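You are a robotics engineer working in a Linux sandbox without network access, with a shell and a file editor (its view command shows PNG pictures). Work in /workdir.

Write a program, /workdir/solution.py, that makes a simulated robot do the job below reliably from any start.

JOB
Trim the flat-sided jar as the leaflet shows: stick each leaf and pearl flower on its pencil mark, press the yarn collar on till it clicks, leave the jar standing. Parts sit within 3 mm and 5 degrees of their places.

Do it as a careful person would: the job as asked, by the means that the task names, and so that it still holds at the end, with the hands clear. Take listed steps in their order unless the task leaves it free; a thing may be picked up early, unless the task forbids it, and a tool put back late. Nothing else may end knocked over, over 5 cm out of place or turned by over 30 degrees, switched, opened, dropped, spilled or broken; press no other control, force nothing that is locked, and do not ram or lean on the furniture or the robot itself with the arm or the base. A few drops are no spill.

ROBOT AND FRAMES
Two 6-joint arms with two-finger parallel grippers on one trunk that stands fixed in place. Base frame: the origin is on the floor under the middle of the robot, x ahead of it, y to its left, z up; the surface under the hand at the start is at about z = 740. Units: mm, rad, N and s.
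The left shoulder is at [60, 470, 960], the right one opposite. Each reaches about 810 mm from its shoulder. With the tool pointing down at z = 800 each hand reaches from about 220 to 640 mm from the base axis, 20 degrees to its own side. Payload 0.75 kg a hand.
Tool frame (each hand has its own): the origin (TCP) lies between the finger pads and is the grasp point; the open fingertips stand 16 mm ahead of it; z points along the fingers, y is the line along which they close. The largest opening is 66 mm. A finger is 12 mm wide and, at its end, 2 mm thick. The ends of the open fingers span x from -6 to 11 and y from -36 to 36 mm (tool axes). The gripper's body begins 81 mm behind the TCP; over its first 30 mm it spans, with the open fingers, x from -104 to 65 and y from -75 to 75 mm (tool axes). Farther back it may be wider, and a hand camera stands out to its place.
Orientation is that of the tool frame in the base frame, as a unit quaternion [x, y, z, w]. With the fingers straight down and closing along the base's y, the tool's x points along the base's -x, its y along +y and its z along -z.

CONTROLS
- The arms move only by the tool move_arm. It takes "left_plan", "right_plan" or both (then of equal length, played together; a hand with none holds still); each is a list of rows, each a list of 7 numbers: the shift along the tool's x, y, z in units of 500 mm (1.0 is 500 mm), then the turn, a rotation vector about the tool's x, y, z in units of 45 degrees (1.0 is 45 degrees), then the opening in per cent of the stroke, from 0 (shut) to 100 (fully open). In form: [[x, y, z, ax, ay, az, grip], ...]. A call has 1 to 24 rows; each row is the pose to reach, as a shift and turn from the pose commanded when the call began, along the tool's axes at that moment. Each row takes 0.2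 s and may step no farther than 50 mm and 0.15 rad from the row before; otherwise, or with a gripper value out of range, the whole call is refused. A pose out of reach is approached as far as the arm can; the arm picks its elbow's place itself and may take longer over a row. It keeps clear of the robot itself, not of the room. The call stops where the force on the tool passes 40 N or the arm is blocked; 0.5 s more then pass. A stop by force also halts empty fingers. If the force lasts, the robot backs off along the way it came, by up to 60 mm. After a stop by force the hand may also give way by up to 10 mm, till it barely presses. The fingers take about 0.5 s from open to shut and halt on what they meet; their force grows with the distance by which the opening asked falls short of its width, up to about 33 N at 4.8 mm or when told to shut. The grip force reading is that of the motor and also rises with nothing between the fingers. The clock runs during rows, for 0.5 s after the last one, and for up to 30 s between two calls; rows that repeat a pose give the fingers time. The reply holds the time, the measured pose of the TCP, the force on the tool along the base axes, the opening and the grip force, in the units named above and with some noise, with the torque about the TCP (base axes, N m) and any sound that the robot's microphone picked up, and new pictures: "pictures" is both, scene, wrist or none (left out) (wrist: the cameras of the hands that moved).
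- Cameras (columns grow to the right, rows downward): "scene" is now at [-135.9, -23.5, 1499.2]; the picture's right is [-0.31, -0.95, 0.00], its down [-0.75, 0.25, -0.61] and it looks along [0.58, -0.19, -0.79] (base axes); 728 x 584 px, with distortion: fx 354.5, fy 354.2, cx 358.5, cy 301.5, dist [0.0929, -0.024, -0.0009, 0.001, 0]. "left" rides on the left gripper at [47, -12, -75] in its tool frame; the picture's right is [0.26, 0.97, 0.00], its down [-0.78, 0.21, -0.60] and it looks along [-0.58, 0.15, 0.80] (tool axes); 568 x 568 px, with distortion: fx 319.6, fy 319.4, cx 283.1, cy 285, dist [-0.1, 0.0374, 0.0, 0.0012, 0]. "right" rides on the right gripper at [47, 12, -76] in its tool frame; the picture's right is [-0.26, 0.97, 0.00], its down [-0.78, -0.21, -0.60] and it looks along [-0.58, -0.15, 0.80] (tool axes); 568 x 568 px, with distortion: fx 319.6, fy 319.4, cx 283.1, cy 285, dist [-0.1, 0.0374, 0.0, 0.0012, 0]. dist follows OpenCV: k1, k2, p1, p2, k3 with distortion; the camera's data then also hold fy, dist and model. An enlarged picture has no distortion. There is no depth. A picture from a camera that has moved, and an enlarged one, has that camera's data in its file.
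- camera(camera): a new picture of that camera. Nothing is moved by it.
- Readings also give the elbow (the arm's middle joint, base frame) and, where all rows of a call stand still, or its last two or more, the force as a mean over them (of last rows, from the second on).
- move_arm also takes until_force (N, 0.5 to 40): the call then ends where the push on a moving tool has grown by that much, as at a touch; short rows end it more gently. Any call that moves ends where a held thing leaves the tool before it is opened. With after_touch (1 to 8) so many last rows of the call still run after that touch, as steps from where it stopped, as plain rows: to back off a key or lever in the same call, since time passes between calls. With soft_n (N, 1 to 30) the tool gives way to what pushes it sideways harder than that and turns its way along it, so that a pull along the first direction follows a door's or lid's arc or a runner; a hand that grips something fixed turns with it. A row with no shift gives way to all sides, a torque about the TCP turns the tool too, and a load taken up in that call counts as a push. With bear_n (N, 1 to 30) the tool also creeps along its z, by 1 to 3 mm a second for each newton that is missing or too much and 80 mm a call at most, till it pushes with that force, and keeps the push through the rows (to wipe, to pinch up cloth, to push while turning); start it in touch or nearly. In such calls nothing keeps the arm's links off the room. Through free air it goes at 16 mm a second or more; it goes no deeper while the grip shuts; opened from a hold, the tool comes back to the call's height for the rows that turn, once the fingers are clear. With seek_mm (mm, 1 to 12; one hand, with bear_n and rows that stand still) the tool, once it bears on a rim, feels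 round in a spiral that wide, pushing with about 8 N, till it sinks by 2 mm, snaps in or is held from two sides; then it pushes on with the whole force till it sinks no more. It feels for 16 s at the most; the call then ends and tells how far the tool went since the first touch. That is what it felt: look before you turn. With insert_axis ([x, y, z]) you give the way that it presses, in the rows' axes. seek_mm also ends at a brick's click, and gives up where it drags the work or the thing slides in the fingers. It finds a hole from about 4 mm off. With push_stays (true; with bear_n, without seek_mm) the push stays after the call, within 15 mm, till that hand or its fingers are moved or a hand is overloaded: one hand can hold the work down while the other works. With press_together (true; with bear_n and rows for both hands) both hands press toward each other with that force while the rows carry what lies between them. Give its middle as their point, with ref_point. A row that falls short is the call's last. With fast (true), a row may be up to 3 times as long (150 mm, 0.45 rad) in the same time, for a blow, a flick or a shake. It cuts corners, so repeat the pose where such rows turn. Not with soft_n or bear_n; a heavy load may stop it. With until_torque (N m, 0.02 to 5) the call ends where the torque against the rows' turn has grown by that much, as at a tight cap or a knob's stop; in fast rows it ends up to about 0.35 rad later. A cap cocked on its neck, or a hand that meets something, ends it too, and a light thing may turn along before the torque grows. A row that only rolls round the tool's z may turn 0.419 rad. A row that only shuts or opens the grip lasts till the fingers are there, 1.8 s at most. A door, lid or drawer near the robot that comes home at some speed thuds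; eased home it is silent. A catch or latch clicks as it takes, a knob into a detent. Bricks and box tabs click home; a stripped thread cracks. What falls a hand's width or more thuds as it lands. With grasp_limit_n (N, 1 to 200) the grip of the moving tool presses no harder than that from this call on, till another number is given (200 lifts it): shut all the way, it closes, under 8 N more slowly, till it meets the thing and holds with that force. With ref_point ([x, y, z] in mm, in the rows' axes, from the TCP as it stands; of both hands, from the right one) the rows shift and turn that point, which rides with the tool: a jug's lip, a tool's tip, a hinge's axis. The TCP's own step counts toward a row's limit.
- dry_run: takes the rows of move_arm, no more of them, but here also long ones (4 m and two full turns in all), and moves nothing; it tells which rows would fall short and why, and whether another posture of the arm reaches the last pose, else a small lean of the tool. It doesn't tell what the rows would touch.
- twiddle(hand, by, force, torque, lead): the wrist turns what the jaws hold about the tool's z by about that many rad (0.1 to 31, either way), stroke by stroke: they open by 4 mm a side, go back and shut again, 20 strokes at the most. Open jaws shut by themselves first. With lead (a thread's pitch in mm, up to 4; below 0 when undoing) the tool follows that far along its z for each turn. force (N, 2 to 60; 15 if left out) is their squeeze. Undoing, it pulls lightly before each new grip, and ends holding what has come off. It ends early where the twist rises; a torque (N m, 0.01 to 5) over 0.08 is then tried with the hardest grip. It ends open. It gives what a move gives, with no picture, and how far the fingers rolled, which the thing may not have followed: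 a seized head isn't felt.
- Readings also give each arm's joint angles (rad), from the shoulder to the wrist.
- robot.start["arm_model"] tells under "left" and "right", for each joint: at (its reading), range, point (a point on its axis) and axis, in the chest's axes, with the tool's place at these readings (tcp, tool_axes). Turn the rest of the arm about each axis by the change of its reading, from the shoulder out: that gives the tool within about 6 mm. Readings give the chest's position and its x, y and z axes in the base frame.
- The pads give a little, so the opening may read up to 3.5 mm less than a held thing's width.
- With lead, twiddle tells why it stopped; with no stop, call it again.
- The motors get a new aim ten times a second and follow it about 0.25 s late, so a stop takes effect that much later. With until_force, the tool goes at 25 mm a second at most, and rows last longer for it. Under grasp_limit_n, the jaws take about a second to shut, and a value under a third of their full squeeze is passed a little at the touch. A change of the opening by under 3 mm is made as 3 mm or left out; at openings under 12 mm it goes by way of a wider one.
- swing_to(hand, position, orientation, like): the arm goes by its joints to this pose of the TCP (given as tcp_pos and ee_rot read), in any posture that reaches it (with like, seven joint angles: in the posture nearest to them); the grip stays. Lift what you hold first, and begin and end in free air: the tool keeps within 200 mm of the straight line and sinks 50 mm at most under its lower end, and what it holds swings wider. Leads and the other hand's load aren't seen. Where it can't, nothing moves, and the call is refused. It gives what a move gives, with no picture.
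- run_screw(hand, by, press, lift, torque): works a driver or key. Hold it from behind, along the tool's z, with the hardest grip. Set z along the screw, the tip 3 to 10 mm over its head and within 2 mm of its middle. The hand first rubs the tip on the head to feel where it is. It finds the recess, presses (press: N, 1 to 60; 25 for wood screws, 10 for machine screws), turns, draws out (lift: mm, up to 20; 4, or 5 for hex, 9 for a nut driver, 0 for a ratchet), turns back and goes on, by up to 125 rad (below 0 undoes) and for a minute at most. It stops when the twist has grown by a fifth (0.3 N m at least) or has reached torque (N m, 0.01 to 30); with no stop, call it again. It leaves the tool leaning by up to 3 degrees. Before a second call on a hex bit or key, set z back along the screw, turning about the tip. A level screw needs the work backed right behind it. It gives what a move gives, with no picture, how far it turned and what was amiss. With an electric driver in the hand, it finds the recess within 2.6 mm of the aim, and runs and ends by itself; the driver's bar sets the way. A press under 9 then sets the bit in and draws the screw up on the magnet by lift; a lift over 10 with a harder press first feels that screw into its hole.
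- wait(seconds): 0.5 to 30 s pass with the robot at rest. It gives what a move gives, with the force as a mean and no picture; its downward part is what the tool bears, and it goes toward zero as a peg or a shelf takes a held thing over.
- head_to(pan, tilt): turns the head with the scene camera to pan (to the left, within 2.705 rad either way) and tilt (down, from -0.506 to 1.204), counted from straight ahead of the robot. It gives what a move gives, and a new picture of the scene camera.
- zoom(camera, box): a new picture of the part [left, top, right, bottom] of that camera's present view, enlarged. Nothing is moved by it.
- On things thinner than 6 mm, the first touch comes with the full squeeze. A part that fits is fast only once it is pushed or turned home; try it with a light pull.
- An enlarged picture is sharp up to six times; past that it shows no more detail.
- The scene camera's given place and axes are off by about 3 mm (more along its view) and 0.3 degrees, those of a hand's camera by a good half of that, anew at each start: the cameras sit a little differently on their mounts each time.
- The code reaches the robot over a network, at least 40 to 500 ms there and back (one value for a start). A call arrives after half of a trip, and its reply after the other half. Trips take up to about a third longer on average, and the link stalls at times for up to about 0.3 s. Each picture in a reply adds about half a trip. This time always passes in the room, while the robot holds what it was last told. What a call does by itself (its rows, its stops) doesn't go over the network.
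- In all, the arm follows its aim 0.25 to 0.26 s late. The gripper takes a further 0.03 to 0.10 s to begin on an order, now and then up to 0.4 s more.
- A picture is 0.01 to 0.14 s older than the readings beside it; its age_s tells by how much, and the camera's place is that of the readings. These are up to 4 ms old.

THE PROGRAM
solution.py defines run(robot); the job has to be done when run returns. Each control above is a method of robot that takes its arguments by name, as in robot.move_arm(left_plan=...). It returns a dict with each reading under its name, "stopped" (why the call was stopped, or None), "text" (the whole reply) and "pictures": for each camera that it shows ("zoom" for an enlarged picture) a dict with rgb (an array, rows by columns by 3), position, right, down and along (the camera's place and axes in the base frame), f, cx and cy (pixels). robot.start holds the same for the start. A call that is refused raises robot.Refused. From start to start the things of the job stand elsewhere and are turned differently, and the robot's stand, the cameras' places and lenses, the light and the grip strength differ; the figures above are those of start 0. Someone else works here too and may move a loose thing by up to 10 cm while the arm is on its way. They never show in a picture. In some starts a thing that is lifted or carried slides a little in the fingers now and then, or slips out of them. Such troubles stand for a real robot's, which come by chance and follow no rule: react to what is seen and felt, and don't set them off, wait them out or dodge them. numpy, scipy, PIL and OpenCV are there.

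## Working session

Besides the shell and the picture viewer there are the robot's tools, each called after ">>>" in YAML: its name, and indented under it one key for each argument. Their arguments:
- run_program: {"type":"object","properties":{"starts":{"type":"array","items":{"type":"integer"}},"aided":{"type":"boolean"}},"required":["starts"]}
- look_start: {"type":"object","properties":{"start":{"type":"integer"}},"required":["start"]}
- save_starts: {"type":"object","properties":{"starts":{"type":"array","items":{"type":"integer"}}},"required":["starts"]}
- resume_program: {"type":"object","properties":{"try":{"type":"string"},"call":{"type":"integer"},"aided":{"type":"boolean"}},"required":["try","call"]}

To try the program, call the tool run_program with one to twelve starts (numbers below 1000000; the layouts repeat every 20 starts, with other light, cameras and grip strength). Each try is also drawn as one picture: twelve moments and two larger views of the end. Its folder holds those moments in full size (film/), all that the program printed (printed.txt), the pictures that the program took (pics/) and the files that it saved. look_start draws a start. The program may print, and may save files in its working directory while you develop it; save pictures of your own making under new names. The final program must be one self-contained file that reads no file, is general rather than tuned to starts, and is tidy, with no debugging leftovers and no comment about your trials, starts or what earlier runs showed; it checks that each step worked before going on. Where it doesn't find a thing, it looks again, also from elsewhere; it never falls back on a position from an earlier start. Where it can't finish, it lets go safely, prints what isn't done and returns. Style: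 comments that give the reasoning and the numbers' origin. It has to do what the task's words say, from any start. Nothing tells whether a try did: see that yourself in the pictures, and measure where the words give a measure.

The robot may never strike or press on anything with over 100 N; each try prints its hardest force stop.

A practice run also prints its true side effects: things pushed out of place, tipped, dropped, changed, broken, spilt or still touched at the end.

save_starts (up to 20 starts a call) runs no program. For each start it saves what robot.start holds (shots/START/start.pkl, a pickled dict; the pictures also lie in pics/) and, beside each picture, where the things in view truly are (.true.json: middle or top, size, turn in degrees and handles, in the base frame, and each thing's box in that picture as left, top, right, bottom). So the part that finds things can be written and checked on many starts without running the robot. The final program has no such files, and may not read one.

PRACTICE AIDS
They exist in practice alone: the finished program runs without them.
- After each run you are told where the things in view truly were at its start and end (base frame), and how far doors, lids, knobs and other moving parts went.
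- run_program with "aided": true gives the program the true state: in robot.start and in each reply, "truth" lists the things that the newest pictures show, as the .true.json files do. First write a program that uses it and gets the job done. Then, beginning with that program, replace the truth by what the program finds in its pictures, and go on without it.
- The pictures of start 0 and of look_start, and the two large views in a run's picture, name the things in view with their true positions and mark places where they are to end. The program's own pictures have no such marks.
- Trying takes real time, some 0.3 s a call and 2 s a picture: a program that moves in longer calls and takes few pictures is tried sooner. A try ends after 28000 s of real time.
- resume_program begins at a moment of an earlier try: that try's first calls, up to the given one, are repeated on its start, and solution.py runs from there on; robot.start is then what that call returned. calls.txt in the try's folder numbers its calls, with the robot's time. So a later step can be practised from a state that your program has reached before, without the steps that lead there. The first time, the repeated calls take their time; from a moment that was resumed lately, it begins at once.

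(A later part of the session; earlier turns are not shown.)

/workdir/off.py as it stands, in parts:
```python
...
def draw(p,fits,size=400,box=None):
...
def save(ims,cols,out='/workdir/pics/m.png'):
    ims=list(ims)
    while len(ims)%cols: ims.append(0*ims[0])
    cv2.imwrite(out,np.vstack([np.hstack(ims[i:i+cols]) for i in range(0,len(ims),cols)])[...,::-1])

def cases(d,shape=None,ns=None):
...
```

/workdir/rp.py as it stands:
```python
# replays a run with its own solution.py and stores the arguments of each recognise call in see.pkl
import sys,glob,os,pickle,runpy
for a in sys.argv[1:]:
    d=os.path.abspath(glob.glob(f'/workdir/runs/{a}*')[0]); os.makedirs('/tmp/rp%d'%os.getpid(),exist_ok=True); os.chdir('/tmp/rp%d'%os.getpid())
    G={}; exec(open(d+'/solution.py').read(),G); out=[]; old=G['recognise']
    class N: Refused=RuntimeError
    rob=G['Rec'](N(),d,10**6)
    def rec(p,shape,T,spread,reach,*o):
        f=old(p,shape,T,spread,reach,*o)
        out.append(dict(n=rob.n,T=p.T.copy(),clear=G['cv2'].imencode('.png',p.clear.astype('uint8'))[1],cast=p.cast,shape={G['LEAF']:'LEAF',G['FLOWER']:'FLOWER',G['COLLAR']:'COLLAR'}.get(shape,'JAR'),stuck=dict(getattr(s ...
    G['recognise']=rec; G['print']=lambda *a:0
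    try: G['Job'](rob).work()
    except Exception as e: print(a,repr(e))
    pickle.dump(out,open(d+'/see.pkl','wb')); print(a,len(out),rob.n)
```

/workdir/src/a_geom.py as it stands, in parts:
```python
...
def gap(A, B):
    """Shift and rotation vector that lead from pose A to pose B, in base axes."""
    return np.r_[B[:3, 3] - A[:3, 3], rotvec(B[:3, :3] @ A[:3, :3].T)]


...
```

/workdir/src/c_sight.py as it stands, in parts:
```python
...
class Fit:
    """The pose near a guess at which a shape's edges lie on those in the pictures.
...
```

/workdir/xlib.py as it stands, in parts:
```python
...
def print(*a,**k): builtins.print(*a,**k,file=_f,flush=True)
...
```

>>> run_program:
  starts: [123,125,126,127,129,130,131,132,133,135,136,138]

```text
start 123: the program ran to its end; ended at 662 s after 355 calls; force stops 0; side effects: none; picture: runs/066_start123/film.png
truly, at the start (base frame, mm): flat-sided jar middle [505.0, -50.0, 804.0], turned -90.0 degrees; glitter leaf middle [387.0, 212.0, 772.0], turned -89.0 degrees; glitter leaf middle [452.0, 214.0, 772.0], turned -89.0 degrees; glitter leaf middle [517.0, 215.0, 772.0], turned -89.0 degrees; large pearl flower middle [430.0, -302.0, 773.0], turned -74.0 degrees; large pearl flower middle [450.0, -374.0, 773.0], turned -57.0 degrees; large pearl flower middle [502.0, -282.0, 773.0], turned -40.0 degrees; large pearl flower middle [522.0, -354.0, 773.0], turned -23.0 degrees; yarn collar middle [515.0, 284.0, 766.0], turned 114.0 degrees; leaf board middle [451.0, 249.0, 755.0], turned -89.0 degrees; flower board middle [485.0, -333.0, 755.0], turned -74.0 degrees
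truly, at the end (base frame, mm): flat-sided jar middle [363.0, -4.0, 804.0], turned 38.0 degrees; glitter leaf middle [365.0, -36.0, 818.0], turned 38.0 degrees; glitter leaf middle [380.0, -25.0, 824.0], turned 37.0 degrees; glitter leaf middle [395.0, -13.0, 820.0], turned -142.0 degrees; large pearl flower middle [367.0, -36.0, 783.0], turned 38.0 degrees; large pearl flower middle [367.0, -36.0, 759.0], turned 38.0 degrees; large pearl flower middle [392.0, -16.0, 784.0], turned 38.0 degrees; large pearl flower middle [393.0, -15.0, 760.0], turned -142.0 degrees; yarn collar middle [362.0, -4.0, 860.0], turned 0.0 degrees; flower board middle [484.0, -333.0, 755.0], turned -74.0 degrees; leaf board middle [450.0, 249.0, 755.0], turned -89.0 degrees
The jar is trimmed.

start 125: the program ran to its end; ended at 962 s after 524 calls; force stops 0; side effects: none; picture: runs/066_start125/film.png
truly, at the start (base frame, mm): flat-sided jar middle [505.0, -150.0, 804.0], turned -90.0 degrees; glitter leaf middle [391.0, 131.0, 772.0], turned -106.0 degrees; glitter leaf middle [453.0, 113.0, 772.0], turned -106.0 degrees; glitter leaf middle [516.0, 95.0, 772.0], turned -106.0 degrees; large pearl flower middle [440.0, -368.0, 773.0], turned -91.0 degrees; large pearl flower middle [438.0, -443.0, 773.0], turned -74.0 degrees; large pearl flower middle [515.0, -370.0, 773.0], turned -57.0 degrees; large pearl flower middle [513.0, -445.0, 773.0], turned -40.0 degrees; yarn collar middle [534.0, 222.0, 766.0], turned -15.0 degrees; leaf board middle [463.0, 147.0, 755.0], turned -106.0 degrees; flower board middle [484.0, -414.0, 755.0], turned -91.0 degrees
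truly, at the end (base frame, mm): flat-sided jar middle [365.0, -6.0, 804.0], turned 24.0 degrees; glitter leaf middle [359.0, -38.0, 819.0], turned 24.0 degrees; glitter leaf middle [377.0, -30.0, 822.0], turned 21.0 degrees; glitter leaf middle [394.0, -22.0, 820.0], turned 24.0 degrees; large pearl flower middle [363.0, -38.0, 782.0], turned 24.0 degrees; large pearl flower middle [360.0, -39.0, 760.0], turned 24.0 degrees; large pearl flower middle [391.0, -25.0, 784.0], turned 24.0 degrees; large pearl flower middle [392.0, -25.0, 757.0], turned 24.0 degrees; yarn collar middle [365.0, -6.0, 860.0], turned 37.0 degrees; flower board middle [482.0, -414.0, 755.0], turned -91.0 degrees; leaf board middle [461.0, 148.0, 755.0], turned -106.0 degrees
Looking again: the jar is not where it was
Looking again: the jar is not where it was
Looking again: the jar is not where it was
Looking again: the jar is not where it was
Looking again: the jar is not where it was
Looking again: the jar is not where it was
The jar is trimmed.

start 126: the program ran to its end; ended at 711 s after 353 calls; force stops 0; side effects: none; picture: runs/066_start126/film.png
truly, at the start (base frame, mm): flat-sided jar middle [455.0, 50.0, 804.0], turned -90.0 degrees; glitter leaf middle [342.0, 307.0, 772.0], turned -77.0 degrees; glitter leaf middle [405.0, 322.0, 772.0], turned -77.0 degrees; glitter leaf middle [468.0, 336.0, 772.0], turned -77.0 degrees; large pearl flower middle [389.0, -188.0, 773.0], turned -88.0 degrees; large pearl flower middle [391.0, -263.0, 773.0], turned -71.0 degrees; large pearl flower middle [464.0, -185.0, 773.0], turned -54.0 degrees; large pearl flower middle [466.0, -260.0, 773.0], turned -37.0 degrees; yarn collar middle [444.0, 439.0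, 766.0], turned -30.0 degrees; flower board middle [435.0, -231.0, 755.0], turned -88.0 degrees; leaf board middle [397.0, 356.0, 755.0], turned -77.0 degrees; jar leaflet middle [676.0, -47.0, 873.0], turned -91.0 degrees
truly, at the end (base frame, mm): flat-sided jar middle [333.0, -5.0, 804.0], turned 33.0 degrees; glitter leaf middle [332.0, -37.0, 820.0], turned 33.0 degrees; glitter leaf middle [350.0, -26.0, 822.0], turned 25.0 degrees; glitter leaf middle [365.0, -16.0, 820.0], turned -147.0 degrees; large pearl flower middle [335.0, -37.0, 783.0], turned 33.0 degrees; large pearl flower middle [335.0, -37.0, 758.0], turned 33.0 degrees; large pearl flower middle [362.0, -19.0, 785.0], turned 33.0 degrees; large pearl flower middle [363.0, -19.0, 760.0], turned 33.0 degrees; yarn collar middle [333.0, -5.0, 860.0], turned -59.0 degrees; leaf board middle [398.0, 356.0, 755.0], turned -77.0 degrees; flower board middle [435.0, -232.0, 755.0], turned -88.0 degrees
The jar is trimmed.

start 127: the program ran to its end; ended at 605 s after 344 calls; force stops 0; side effects: none; picture: runs/066_start127/film.png
truly, at the start (base frame, mm): flat-sided jar middle [455.0, -100.0, 804.0], turned -90.0 degrees; glitter leaf middle [349.0, 137.0, 772.0], turned -86.0 degrees; glitter leaf middle [414.0, 141.0, 772.0], turned -86.0 degrees; glitter leaf middle [478.0, 145.0, 772.0], turned -86.0 degrees; large pearl flower middle [337.0, -269.0, 773.0], turned -92.0 degrees; large pearl flower middle [334.0, -344.0, 773.0], turned -75.0 degrees; large pearl flower middle [412.0, -272.0, 773.0], turned -58.0 degrees; large pearl flower middle [409.0, -347.0, 773.0], turned -41.0 degrees; yarn collar middle [514.0, 232.0, 766.0], turned -16.0 degrees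; leaf board middle [411.0, 176.0, 755.0], turned -86.0 degrees; flower board middle [380.0, -316.0, 755.0], turned -92.0 degrees; jar leaflet middle [703.0, -12.0, 873.0], turned -86.0 degrees
truly, at the end (base frame, mm): flat-sided jar middle [337.0, 0.0, 804.0], turned 29.0 degrees; glitter leaf middle [334.0, -32.0, 821.0], turned 29.0 degrees; glitter leaf middle [350.0, -23.0, 823.0], turned -147.0 degrees; glitter leaf middle [367.0, -14.0, 819.0], turned -151.0 degrees; large pearl flower middle [336.0, -32.0, 782.0], turned 29.0 degrees; large pearl flower middle [336.0, -32.0, 757.0], turned 29.0 degrees; large pearl flower middle [365.0, -16.0, 783.0], turned 29.0 degrees; large pearl flower middle [364.0, -17.0, 759.0], turned 29.0 degrees; yarn collar middle [337.0, 0.0, 860.0], turned -44.0 degrees; flower board middle [379.0, -318.0, 755.0], turned -92.0 degrees; leaf board middle [411.0, 176.0, 755.0], turned -86.0 degrees
The jar is trimmed.

start 129: the program ran to its end; ended at 649 s after 366 calls; force stops 0; side effects: none; picture: runs/066_start129/film.png
truly, at the start (base frame, mm): flat-sided jar middle [505.0, -50.0, 804.0], turned -90.0 degrees; glitter leaf middle [405.0, 202.0, 772.0], turned -91.0 degrees; glitter leaf middle [470.0, 201.0, 772.0], turned -91.0 degrees; glitter leaf middle [535.0, 200.0, 772.0], turned -91.0 degrees; large pearl flower middle [476.0, -230.0, 773.0], turned -92.0 degrees; large pearl flower middle [474.0, -305.0, 773.0], turned -75.0 degrees; large pearl flower middle [551.0, -232.0, 773.0], turned -58.0 degrees; large pearl flower middle [549.0, -307.0, 773.0], turned -41.0 degrees; yarn collar middle [480.0, 315.0, 766.0], turned 156.0 degrees; flower board middle [520.0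, -277.0, 755.0], turned -92.0 degrees; leaf board middle [470.0, 236.0, 755.0], turned -91.0 degrees
truly, at the end (base frame, mm): flat-sided jar middle [361.0, 2.0, 804.0], turned 35.0 degrees; glitter leaf middle [361.0, -31.0, 820.0], turned 35.0 degrees; glitter leaf middle [376.0, -20.0, 822.0], turned -139.0 degrees; glitter leaf middle [393.0, -9.0, 820.0], turned -145.0 degrees; large pearl flower middle [364.0, -30.0, 784.0], turned 35.0 degrees; large pearl flower middle [364.0, -30.0, 759.0], turned 35.0 degrees; large pearl flower middle [390.0, -12.0, 785.0], turned 35.0 degrees; large pearl flower middle [390.0, -13.0, 759.0], turned 35.0 degrees; yarn collar middle [361.0, 2.0, 860.0], turned 74.0 degrees; leaf board middle [470.0, 236.0, 755.0], turned -91.0 degrees; flower board middle [518.0, -278.0, 755.0], turned -91.0 degrees
The jar is trimmed.

start 130: the program ran to its end; ended at 585 s after 333 calls; force stops 0; side effects: none; picture: runs/066_start130/film.png
truly, at the start (base frame, mm): flat-sided jar middle [505.0, -50.0, 804.0], turned -90.0 degrees; glitter leaf middle [393.0, 238.0, 772.0], turned -106.0 degrees; glitter leaf middle [455.0, 220.0, 772.0], turned -106.0 degrees; glitter leaf middle [518.0, 202.0, 772.0], turned -106.0 degrees; large pearl flower middle [410.0, -238.0, 773.0], turned -91.0 degrees; large pearl flower middle [408.0, -313.0, 773.0], turned -74.0 degrees; large pearl flower middle [485.0, -239.0, 773.0], turned -57.0 degrees; large pearl flower middle [483.0, -314.0, 773.0], turned -40.0 degrees; yarn collar middle [355.0, 277.0, 766.0], turned -14.0 degrees; leaf board middle [465.0, 254.0, 755.0], turned -106.0 degrees; flower board middle [454.0, -283.0, 755.0], turned -91.0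 degrees
truly, at the end (base frame, mm): flat-sided jar middle [365.0, -1.0, 804.0], turned 33.0 degrees; glitter leaf middle [363.0, -34.0, 821.0], turned 33.0 degrees; glitter leaf middle [380.0, -23.0, 823.0], turned 23.0 degrees; glitter leaf middle [395.0, -13.0, 819.0], turned -147.0 degrees; large pearl flower middle [366.0, -34.0, 784.0], turned 33.0 degrees; large pearl flower middle [366.0, -34.0, 757.0], turned 33.0 degrees; large pearl flower middle [393.0, -16.0, 782.0], turned 33.0 degrees; large pearl flower middle [393.0, -16.0, 759.0], turned 33.0 degrees; yarn collar middle [365.0, -1.0, 860.0], turned -126.0 degrees; flower board middle [453.0, -284.0, 755.0], turned -91.0 degrees; leaf board middle [462.0, 255.0, 755.0], turned -106.0 degrees
The jar is trimmed.

start 131: the program ran to its end; ended at 1328 s after 555 calls; force stops 0; side effects: none; picture: runs/066_start131/film.png
truly, at the start (base frame, mm): flat-sided jar middle [455.0, 0.0, 804.0], turned -90.0 degrees; glitter leaf middle [353.0, 254.0, 772.0], turned -96.0 degrees; glitter leaf middle [418.0, 247.0, 772.0], turned -96.0 degrees; glitter leaf middle [483.0, 241.0, 772.0], turned -96.0 degrees; large pearl flower middle [378.0, -256.0, 773.0], turned -77.0 degrees; large pearl flower middle [395.0, -330.0, 773.0], turned -60.0 degrees; large pearl flower middle [451.0, -240.0, 773.0], turned -43.0 degrees; yarn collar middle [548.0, 284.0, 763.0], turned -104.0 degrees; flower board middle [432.0, -291.0, 755.0], turned -77.0 degrees; leaf board middle [421.0, 282.0, 755.0], turned -96.0 degrees; jar leaflet middle [691.0, -101.0, 873.0], turned -91.0 degrees
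truly, at the end (base frame, mm): flat-sided jar middle [313.0, 23.0, 804.0], turned 29.0 degrees; glitter leaf middle [309.0, -10.0, 820.0], turned 29.0 degrees; glitter leaf middle [326.0, 0.0, 822.0], turned -170.0 degrees; glitter leaf middle [344.0, 9.0, 821.0], turned -151.0 degrees; large pearl flower middle [312.0, -10.0, 783.0], turned 29.0 degrees; large pearl flower middle [312.0, -10.0, 758.0], turned 29.0 degrees; large pearl flower middle [341.0, 6.0, 783.0], turned 29.0 degrees; large pearl flower middle [341.0, 6.0, 758.0], turned 29.0 degrees; yarn collar middle [313.0, 23.0, 860.0], turned 174.0 degrees; leaf board middle [417.0, 283.0, 755.0], turned -96.0 degrees; flower board middle [431.0, -291.0, 755.0], turned -77.0 degrees
Looking again: a part has come off the jar
Looking again: 1
Looking again: a part is not where it was
The jar is trimmed.

start 132: the program ran to its end; ended at 1087 s after 476 calls; force stops 0; side effects: none; picture: runs/066_start132/film.png
truly, at the start (base frame, mm): flat-sided jar middle [448.0, -44.0, 804.0], turned 5.0 degrees; glitter leaf middle [360.0, 343.0, 772.0], turned -100.0 degrees; glitter leaf middle [424.0, 331.0, 772.0], turned -100.0 degrees; glitter leaf middle [488.0, 320.0, 772.0], turned -100.0 degrees; large pearl flower middle [423.0, -184.0, 773.0], turned -114.0 degrees; large pearl flower middle [392.0, -252.0, 773.0], turned -97.0 degrees; large pearl flower middle [492.0, -215.0, 773.0], turned -80.0 degrees; yarn collar middle [564.0, 392.0, 762.0], turned 78.0 degrees; flower board middle [446.0, -244.0, 755.0], turned -114.0 degrees; leaf board middle [430.0, 366.0, 755.0], turned -100.0 degrees
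truly, at the end (base frame, mm): flat-sided jar middle [335.0, -5.0, 804.0], turned 47.0 degrees; glitter leaf middle [368.0, -10.0, 822.0], turned -133.0 degrees; glitter leaf middle [342.0, -38.0, 818.0], turned -133.0 degrees; glitter leaf middle [355.0, -24.0, 823.0], turned -133.0 degrees; large pearl flower middle [344.0, -38.0, 784.0], turned 45.0 degrees; large pearl flower middle [345.0, -37.0, 759.0], turned -133.0 degrees; large pearl flower middle [367.0, -12.0, 783.0], turned -133.0 degrees; large pearl flower middle [367.0, -12.0, 760.0], turned -133.0 degrees; yarn collar middle [335.0, -5.0, 860.0], turned -94.0 degrees; leaf board middle [428.0, 366.0, 755.0], turned -100.0 degrees; flower board middle [445.0, -244.0, 755.0], turned -115.0 degrees
Looking again: the right hand has not got what it should hold
The jar is trimmed.

start 133: the program ran to its end; ended at 1246 s after 623 calls; force stops 0; side effects: none; picture: runs/066_start133/film.png
truly, at the start (base frame, mm): flat-sided jar middle [455.0, -100.0, 804.0], turned -90.0 degrees; glitter leaf middle [347.0, 169.0, 772.0], turned -100.0 degrees; glitter leaf middle [411.0, 157.0, 772.0], turned -100.0 degrees; glitter leaf middle [475.0, 146.0, 772.0], turned -100.0 degrees; large pearl flower middle [425.0, -277.0, 773.0], turned -87.0 degrees; large pearl flower middle [429.0, -352.0, 773.0], turned -70.0 degrees; large pearl flower middle [500.0, -273.0, 773.0], turned -53.0 degrees; large pearl flower middle [504.0, -348.0, 773.0], turned -36.0 degrees; yarn collar middle [498.0, 273.0, 766.0], turned -56.0 degrees; flower board middle [472.0, -319.0, 755.0], turned -87.0 degrees; leaf board middle [418.0, 192.0, 755.0], turned -100.0 degrees; jar leaflet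 middle [721.0, -98.0, 873.0], turned -87.0 degrees
truly, at the end (base frame, mm): flat-sided jar middle [332.0, 1.0, 804.0], turned 26.0 degrees; glitter leaf middle [327.0, -31.0, 819.0], turned 26.0 degrees; glitter leaf middle [343.0, -23.0, 824.0], turned -148.0 degrees; glitter leaf middle [361.0, -14.0, 819.0], turned -154.0 degrees; large pearl flower middle [330.0, -31.0, 782.0], turned 26.0 degrees; large pearl flower middle [329.0, -32.0, 759.0], turned 26.0 degrees; large pearl flower middle [358.0, -17.0, 784.0], turned 26.0 degrees; large pearl flower middle [358.0, -17.0, 758.0], turned -153.0 degrees; yarn collar middle [332.0, 1.0, 860.0], turned -96.0 degrees; flower board middle [469.0, -322.0, 755.0], turned -86.0 degrees; leaf board middle [417.0, 192.0, 755.0], turned -100.0 degrees
Looking again: the jar is not where it was
Looking again: the jar is not where it was
Looking again: a part is not where it was
Looking again: the jar is not where it was
Looking again: the jar is not where it was
Looking again: the jar is not where it was
Looking again: the jar is not where it was
Looking again: the right arm fell short: stopped in row 5 (right hand): the held thing left the tool; the commanded pose is now the measured one
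Looking again: the jar is not where it was
Looking again: the jar is not where it was
The jar is trimmed.

start 135: the program ran to its end; ended at 660 s after 334 calls; force stops 0; side effects: none; picture: runs/066_start135/film.png
truly, at the start (base frame, mm): flat-sided jar middle [505.0, -50.0, 804.0], turned -90.0 degrees; glitter leaf middle [422.0, 197.0, 772.0], turned -76.0 degrees; glitter leaf middle [485.0, 213.0, 772.0], turned -76.0 degrees; glitter leaf middle [548.0, 229.0, 772.0], turned -76.0 degrees; large pearl flower middle [458.0, -313.0, 773.0], turned -100.0 degrees; large pearl flower middle [445.0, -386.0, 773.0], turned -83.0 degrees; large pearl flower middle [532.0, -325.0, 773.0], turned -66.0 degrees; large pearl flower middle [519.0, -399.0, 773.0], turned -49.0 degrees; yarn collar middle [544.0, 324.0, 766.0], turned -68.0 degrees; flower board middle [494.0, -365.0, 755.0], turned -100.0 degrees; leaf board middle [477.0, 247.0, 755.0], turned -76.0 degrees
truly, at the end (base frame, mm): flat-sided jar middle [359.0, -1.0, 804.0], turned 40.0 degrees; glitter leaf middle [362.0, -34.0, 821.0], turned 40.0 degrees; glitter leaf middle [377.0, -22.0, 821.0], turned -139.0 degrees; glitter leaf middle [391.0, -10.0, 819.0], turned -140.0 degrees; large pearl flower middle [363.0, -34.0, 784.0], turned 40.0 degrees; large pearl flower middle [365.0, -33.0, 759.0], turned 40.0 degrees; large pearl flower middle [389.0, -13.0, 783.0], turned 40.0 degrees; large pearl flower middle [390.0, -12.0, 759.0], turned 40.0 degrees; yarn collar middle [359.0, -1.0, 860.0], turned -55.0 degrees; flower board middle [494.0, -365.0, 755.0], turned -100.0 degrees; leaf board middle [474.0, 247.0, 755.0], turned -76.0 degrees
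The jar is trimmed.

start 136: the program ran to its end; ended at 1455 s after 594 calls; force stops 0; side effects: trim leaf1 is still touched; picture: runs/066_start136/film.png
truly, at the start (base frame, mm): flat-sided jar middle [427.0, -96.0, 804.0], turned -3.0 degrees; glitter leaf middle [349.0, 271.0, 772.0], turned -105.0 degrees; glitter leaf middle [411.0, 253.0, 772.0], turned -105.0 degrees; glitter leaf middle [474.0, 236.0, 772.0], turned -105.0 degrees; large pearl flower middle [422.0, -244.0, 773.0], turned -101.0 degrees; large pearl flower middle [407.0, -317.0, 773.0], turned -84.0 degrees; large pearl flower middle [495.0, -258.0, 773.0], turned -67.0 degrees; large pearl flower middle [481.0, -332.0, 773.0], turned -50.0 degrees; yarn collar middle [510.0, 353.0, 766.0], turned -63.0 degrees; leaf board middle [421.0, 287.0, 755.0], turned -105.0 degrees; flower board middle [457.0, -297.0, 755.0], turned -101.0 degrees; jar leaflet middle [735.0, 25.0, 873.0], turned -85.0 degrees
truly, at the end (base frame, mm): flat-sided jar middle [333.0, -16.0, 765.0], turned 26.0 degrees; glitter leaf middle [309.0, -9.0, 792.0], turned -42.0 degrees; glitter leaf middle [286.0, -466.0, 990.0], turned 0.0 degrees; glitter leaf middle [344.0, 5.0, 792.0], turned -85.0 degrees; large pearl flower middle [328.0, -42.0, 793.0], turned -28.0 degrees; large pearl flower middle [338.0, -65.0, 793.0], turned 44.0 degrees; large pearl flower middle [358.0, -27.0, 793.0], turned 45.0 degrees; large pearl flower middle [368.0, -51.0, 793.0], turned 44.0 degrees; yarn collar middle [509.0, 353.0, 766.0], turned -63.0 degrees; leaf board middle [421.0, 287.0, 755.0], turned -105.0 degrees; flower board middle [456.0, -297.0, 755.0], turned -102.0 degrees
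Looking again: the right arm fell short: stopped in row 10 (right hand): the held thing left the tool; the commanded pose is now the measured one
Looking again: a part has come off the jar
Looking again: the fingers came down on something
Looking again: the fingers came down on something
Looking again: the fingers came down on something
Looking again: the fingers came down on something
Looking again: the fingers came down on something
Looking again: a part is not where it was
Looking again: the fingers did not close on the part alone
Looking again: a part is not where it was
Not done: leaf 2, the collar, leaving the jar standing

start 138: the program ran to its end; ended at 624 s after 366 calls; force stops 0; side effects: none; picture: runs/066_start138/film.png
truly, at the start (base frame, mm): flat-sided jar middle [455.0, -50.0, 804.0], turned -90.0 degrees; glitter leaf middle [336.0, 182.0, 772.0], turned -93.0 degrees; glitter leaf middle [401.0, 178.0, 772.0], turned -93.0 degrees; glitter leaf middle [466.0, 174.0, 772.0], turned -93.0 degrees; large pearl flower middle [410.0, -242.0, 773.0], turned -119.0 degrees; large pearl flower middle [373.0, -308.0, 773.0], turned -102.0 degrees; large pearl flower middle [475.0, -279.0, 773.0], turned -85.0 degrees; large pearl flower middle [439.0, -344.0, 773.0], turned -68.0 degrees; yarn collar middle [448.0, 282.0, 766.0], turned 121.0 degrees; leaf board middle [403.0, 213.0, 755.0], turned -93.0 degrees; flower board middle [427.0, -303.0, 755.0], turned -119.0 degrees
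truly, at the end (base frame, mm): flat-sided jar middle [325.0, 0.0, 804.0], turned 28.0 degrees; glitter leaf middle [321.0, -33.0, 820.0], turned 28.0 degrees; glitter leaf middle [338.0, -24.0, 822.0], turned 2.0 degrees; glitter leaf middle [355.0, -15.0, 819.0], turned -152.0 degrees; large pearl flower middle [323.0, -33.0, 784.0], turned 28.0 degrees; large pearl flower middle [324.0, -33.0, 758.0], turned 28.0 degrees; large pearl flower middle [353.0, -18.0, 784.0], turned 28.0 degrees; large pearl flower middle [352.0, -18.0, 759.0], turned 28.0 degrees; yarn collar middle [325.0, 0.0, 860.0], turned 95.0 degrees; flower board middle [427.0, -304.0, 755.0], turned -119.0 degrees; leaf board middle [399.0, 215.0, 755.0], turned -94.0 degrees
The jar is trimmed.
```

```bash
cd /workdir; cp -r src old/src_066; for s in 131 136; do echo "=== $s"; grep -n "^STICK\| OFF\|TROUBLE\|^TIP\|trim\|  set \|  took" runs/066_start$s/dbg.txt | sed 's/np.float64//g' | cut -c1-130 | head -48; done
```

```text
=== 131
22:TIP 34 True right
26:STICK 0 43 11.8
36:  took 62 8.8 10.801268750883713 [ 3.46  0.   16.6 ] [ 1.4 -0.4  0.5]
43:  set 68 [ 1.  -1.7  1.8]
46: OFF 0 [0.34 0.2  0.24] 0.1592166084541714
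56: OFF 0 [0.28 0.28 0.02] 0.22967153065790402
57:STICK 1 88 182.3
63:  took 97 8.4 10.815803802663384 [ 3.38 -0.01 17.66] [-1.8  1.   0.6]
67:  set 100 [-0.3 -0.9  1.8]
70: OFF 1 [-1.04  0.17  0.02] -0.2561550798171065
78: OFF 1 [-1.18  0.23 -0.33] -0.28032136622545306
79:STICK 2 118 244.3
85:  took 127 8.8 10.802382322572461 [ 4.74 -0.   17.42] [-2.2  1.3  1.6]
89:  set 130 [ 0.6 -1.9  1.7]
92: OFF 2 [ 1.73  1.02 -0.49] 1.1094612489442943
94:  took 136 8.8 10.811576911200852 [ 2.98  0.01 16.  ] [-0.7  3.7  3.3]
98:  set 139 [ 0.5 -0.8  2.1]
101: OFF 2 [ 1.03 -0.4  -0.4 ] 0.8549495631813435
110: OFF 2 [ 0.95 -0.54 -0.36] 1.157607912616623
111:STICK 3 158 89.9
119:  took 170 14.3 15.202491373475116 [ 3.46  0.01 16.68] [-1.1 -0.8  7.7]
123:  set 174 [-0.1  1.7  1. ]
126: OFF 3 [-0.82  0.26  0.33] 0.13108167252909989
134: OFF 3 [-0.82  0.23  0.25] 0.007569202019653781
135:STICK 4 192 394.6
140:  took 199 14.3 15.201842068311795 [ 4.27  0.01 17.13] [ 1.2 -0.1  2.3]
144:  set 203 [0.6 0.1 2.4]
147: OFF 4 [-0.75  0.55  0.18] -0.6067974719701341
157: OFF 4 [-0.72  0.5  -0.21] -0.566356577364116
158:STICK 5 223 457.4
164:  took 231 14.3 15.200293994821191 [ 4.28  0.   16.56] [ 1.  -0.1  2.9]
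167:  set 235 [ 0.6 -0.2  2.4]
170: OFF 5 [-0.35  0.35  0.04] -0.6651588918436133
179: OFF 5 [-0.36  0.34 -0.17] -0.49157512537961984
180:STICK 6 254 523.4
185:  took 261 14.3 15.20369167087132 [ 4.34  0.01 16.38] [-0.9  0.2  3.8]
190:  set 266 [-0.7  0.8  1.1]
193: OFF 6 [-1.06  0.48  0.21] -0.14467328007562744
201: OFF 6 [-0.97  0.44 -0.03] -0.0636106336627601
202:TIP 284 False right
209:  trim 297 [(0, (1.0), 1.0), (1, (0.0), 1.0), (2, (0.88), 1.0), (3, (0.92), (0.11)), (4, (0.96), (0.11)), (5, (0.92), (0.14)),
211:  trim 299 [(1, (0.0), 1.0)]
213:  trim 301 [(1, (0.0), 1.0)]
218:TROUBLE 308 a part has come off the jar
234:TROUBLE 321 1
239:TIP 335 True right
251:STICK 1 348 640.1
297:  took 368 24.6 27.6997949089876 [ 2.51 -0.01 14.86] [-1.4 -1.2  3.9]
=== 136
26:TIP 42 True right
30:STICK 0 51 11.7
40:  took 69 8.3 10.808390241670656 [ 3.7  -0.   17.62] [-0.2 -0.1  0.5]
46:  set 74 [ 0.9 -1.5  2. ]
49: OFF 0 [ 1.32 -0.86  0.04] -0.24670266268282692
57: OFF 0 [ 1.29 -0.85 -0.43] -0.0007660608955987081
58:STICK 1 92 185.7
63:  took 100 9.0 10.803386952566488 [ 2.99 -0.   17.17] [ 0.6 -0.9  1.9]
67:  set 103 [ 0.9 -0.5  1.4]
70: OFF 1 [ 0.26 -0.96 -0.12] 0.1042359895549886
78: OFF 1 [ 0.14 -1.03 -0.6 ] 0.0722144718871416
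79:STICK 2 121 243.7
84:  took 129 9.0 10.806269846720724 [ 3.45  0.   16.81] [ 1.  -1.   2.8]
89:  set 133 [ 1.2 -1.7  2.4]
92: OFF 2 [-0.8  -0.07  0.09] 0.9605579908966883
100: OFF 2 [-0.91 -0.12 -0.2 ] 0.7901097220522815
101:STICK 3 151 101.3
108:  took 162 14.2 15.201757396233916 [ 4.11  0.01 16.95] [0.7 0.9 5.1]
111:  set 165 [0.2 0.3 1.5]
114: OFF 3 [-1.63 -1.25  0.14] -0.4593271070553295
116:  took 171 14.2 15.202411394424697 [ 4.04  0.01 16.6 ] [-1.5 -1.4  4.4]
119:  set 174 [0.4 0.5 2. ]
122: OFF 3 [ 0.09 -0.63  0.09] -0.500858876809854
130: OFF 3 [ 0.17 -0.64 -0.21] -0.3070824846508349
131:STICK 4 192 385.6
136:  took 199 14.2 15.20155313613541 [ 3.33 -0.   16.45] [-4.4 -2.1  2.4]
140:  set 204 [ 0.1 -0.6  1. ]
143: OFF 4 [3.03 0.12 0.28] -1.2998203956616425
145:  took 210 14.2 15.201229478443175 [ 3.05 -0.   16.6 ] [-0.5 -0.5  5. ]
148:  set 213 [-0.2  0.6  2.3]
151: OFF 4 [-0.31 -1.    0.04] 0.07774199545333403
159: OFF 4 [-0.33 -0.97 -0.05] 0.3141974857580688
160:STICK 5 231 461.3
166:  took 240 14.2 15.201476278751345 [ 4.57 -0.   17.42] [-0.4 -0.2  2.9]
170:  set 244 [0.9 0.8 1. ]
173: OFF 5 [-0.96  0.28 -0.1 ] 0.08959798850707597
181: OFF 5 [-0.92  0.25 -0.47] 0.28576371331792577
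182:STICK 6 262 525.5
188:  took 270 14.2 15.201320019697825 [ 3.57 -0.   16.12] [ 1.6 -0.8  4. ]
192:  set 274 [ 0.9 -0.8  1.3]
195: OFF 6 [-0.56  0.46  0.23] -0.10439555537425496
203: OFF 6 [-0.44  0.37 -0.17] 0.08755737644614858
204:TIP 292 False right
211:TROUBLE 301 the right arm fell short: stopped in row 10 (right hand): the held thing left the tool; the commanded pose is now 
215:TIP 306 False right
222:  trim 320 [(0, (0.98), 1.0), (1, (0.0), 1.0), (2, (0.88), 1.0), (3, (0.94), (0.1)), (4, (0.94), (0.1)), (5, (0.96), (0.11)), 
224:  trim 322 [(1, (0.0), 1.0)]
226:  trim 324 [(1, (0.0), 1.0)]
```

```bash
cd /workdir; for s in 125 133 132; do echo "=== $s"; grep -B3 "TROUBLE" runs/066_start$s/dbg.txt | sed 's/np.float64//g' | cut -c1-175 | head -44; done; grep -A12 Traceback runs/066_start131/dbg.txt | cut -c1-160
```

```text
=== 125
  see 2 323 miss [-0.21 -0.76 -0.35  0.   -0.   -0.59] sd [0.8  0.85 0.72] chi 1 share 1.00 face 0.00 swell -0.06 pearls 0.10
  see 0 NOT FOUND 323 [387.25 -84.57 790.  ] [3.14 3.1  0.73]
True
TROUBLE 323 the jar is not where it was
--
  see 2 344 miss [ 0.09  0.04 -0.31 -0.01 -0.    0.16] sd [0.8  0.85 0.77] chi 0 share 1.00 face 0.00 swell -0.05 pearls 0.09
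  see 0 NOT FOUND 344 [385.76 -85.21 790.  ] [3.13 3.11 0.73]
True
TROUBLE 344 the jar is not where it was
--
  see 2 365 miss [ 0.14 -0.08 -0.22 -0.   -0.    0.2 ] sd [0.8  0.86 0.77] chi 0 share 1.00 face 0.00 swell -0.04 pearls 0.10
  see 0 NOT FOUND 365 [385.77 -85.05 790.  ] [3.13 3.1  0.73]
True
TROUBLE 365 the jar is not where it was
--
  see 2 386 miss [ 0.12  0.03 -0.26 -0.   -0.    0.19] sd [0.8  0.86 0.77] chi 0 share 1.00 face 0.00 swell -0.04 pearls 0.10
  see 0 NOT FOUND 386 [385.43 -85.16 790.  ] [3.12 3.1  0.72]
True
TROUBLE 386 the jar is not where it was
--
  see 2 407 miss [ 0.09  0.05 -0.22 -0.   -0.   -0.11] sd [0.8  0.86 0.77] chi 0 share 1.00 face 0.00 swell -0.04 pearls 0.10
  see 0 NOT FOUND 407 [385.59 -84.67 790.  ] [3.12 3.09 0.72]
True
TROUBLE 407 the jar is not where it was
--
  see 2 428 miss [ 0.1  -0.09 -0.19 -0.   -0.   -0.03] sd [0.8  0.86 0.77] chi 0 share 1.00 face 0.00 swell -0.03 pearls 0.10
  see 0 NOT FOUND 428 [385.05 -85.01 790.  ] [3.12 3.09 0.72]
True
TROUBLE 428 the jar is not where it was
=== 133
  took 224 14.3 15.200371140016111 [ 4.14  0.   17.26] [ 0.7 -0.7  3.1]
  see 0 NOT FOUND 227 [352.52 -79.42 790.  ] [0.83 0.77 0.71]
True
TROUBLE 227 the jar is not where it was
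--
  took 252 14.3 15.201808552558276 [ 4.38 -0.01 16.42] [1.5 0.1 6.2]
  see 0 NOT FOUND 254 [351.68 -79.65 790.08] [0.87 0.87 0.72]
True
TROUBLE 254 the jar is not where it was
--
 EXAMINED 274 right 2 [ 452.11 -338.39  760.8 ] [-0.  0.  1.] -1 1.19 3 [-0.1   1.62]
  see 2 NOT FOUND 276 [ 452.11 -338.39  758.  ] [3.12 3.14 2.07]
True
TROUBLE 276 a part is not where it was
--
  took 306 14.3 15.201124852128103 [ 3.83  0.   15.52] [0.6 1.  6.7]
  see 0 NOT FOUND 308 [352.1  -79.93 790.04] [0.83 0.82 0.71]
True
TROUBLE 308 the jar is not where it was
--
  see 2 358 miss [-1.04 -0.76 -0.15  0.   -0.   -0.78] sd [0.79 0.85 0.68] chi 3 share 1.00 face 0.00 swell -0.03 pearls 0.05
  see 0 NOT FOUND 358 [352.22 -79.93 790.  ] [3.14 3.11 0.72]
True
TROUBLE 358 the jar is not where it was
--
  see 2 379 miss [-0.05 -0.03 -0.34 -0.   -0.   -0.37] sd [0.78 0.85 0.73] chi 0 share 0.98 face 0.00 swell -0.06 pearls 0.04
  see 0 NOT FOUND 379 [350.57 -80.75 790.  ] [3.14 3.11 0.72]
True
TROUBLE 379 the jar is not where it was
--
  took 430 14.3 15.203309959206846 [ 4.12 -0.01 16.83] [ 0.7 -0.3  3.6]
  see 0 NOT FOUND 432 [350.31 -81.   789.97] [0.92 0.82 0.7 ]
True
TROUBLE 432 the jar is not where it was
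--
   approach [ 0.29 -0.06  0.88] [-0.09  0.    0.14] [ 2.1 -7.   3.3  3.  -6.3  2.7] [ 1.1 -0.6  2. ]
  took 457 14.3 15.201454116251202 [ 3.74  0.   17.38] [0.4 0.2 6.3]
True
TROUBLE 458 the right arm fell short: stopped in row 5 (right hand): the held thing left the tool; the commanded pose is now the measured one
--
  took 477 14.3 15.202929653431926 [ 3.34 -0.01 16.88] [-0.3  0.1  5.6]
  see 0 NOT FOUND 479 [349.72 -82.14 790.03] [0.88 0.87 0.7 ]
True
TROUBLE 479 the jar is not where it was
=== 132
  settle [ 0.17 -0.21 -0.59] [ 1.3 -0.1 -2.6]
  LOST 0.0 53
True
TROUBLE 53 the right hand has not got what it should hold
Traceback (most recent call last):
  File "solution.py", line 2107, in work
    self.next_step()
    ~~~~~~~~~~~~~~^^
  File "solution.py", line 2083, in next_step
    self.unstick(self.doubted.pop())
    ~~~~~~~~~~~~^^^^^^^^^^^^^^^^^^^^
  File "solution.py", line 1944, in unstick
    self.table.things.append(Thing(PARTS[k], self.jar.T @ self.jar.shape.stuck.pop(k), (3, 3, 0.3, 0.15)))
                                                          ~~~~~~~~~~~~~~~~~~~~~~~~^^^
KeyError: 1

TROUBLE 321 1
```

```bash
cd /workdir; (python3 rp.py 066_start125 066_start136 & python3 rp.py 066_start133 066_start132 066_start131; wait) | cut -c1-100; cat > t.py <<'E'
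from off import *
ims=[]
for run,ns in (('066_start125',[323,449,344]),('066_start133',[227,358,432])):
  for c,p,sh in cases(run,'JAR',ns):
    f=Fit([p],sh,c['expected'],2*c['spread']+[2,2,0,0,0,.1]); ims.append(draw(p,[f],400))
    print(c['n'],c['found'] is not None,gap(c['expected'],f.T)[:3],f.share,f.face,f.face_shown,list(sh.stuck))
save(ims,3)
E
PYTHONPATH=.:$PYTHONPATH python3 t.py
```

```text
066_start125 112 524
066_start136 94 594
066_start133 109 623
066_start132 84 476
066_start131 77 404
323 False [ 3.63 -0.42  0.51] 0.56 0.4339622641509434 True [0, 2, 1, 3, 4, 5]
344 False [ 3.93 -4.37 -0.43] 0.9285714285714286 0.25 True [0, 2, 1, 3, 4, 5]
227 False [ 2.2  -3.47  0.4 ] 0.9666666666666667 0.11764705882352941 True [0, 1, 2, 3, 4]
358 False [3.14 3.38 0.11] 0.34782608695652173 0.109375 True [0, 1, 2, 3, 4]
432 False [ 2.15 -4.87 -0.88] 0.8518518518518519 0.23595505617977527 True [0, 1, 2, 3, 4, 5]
```

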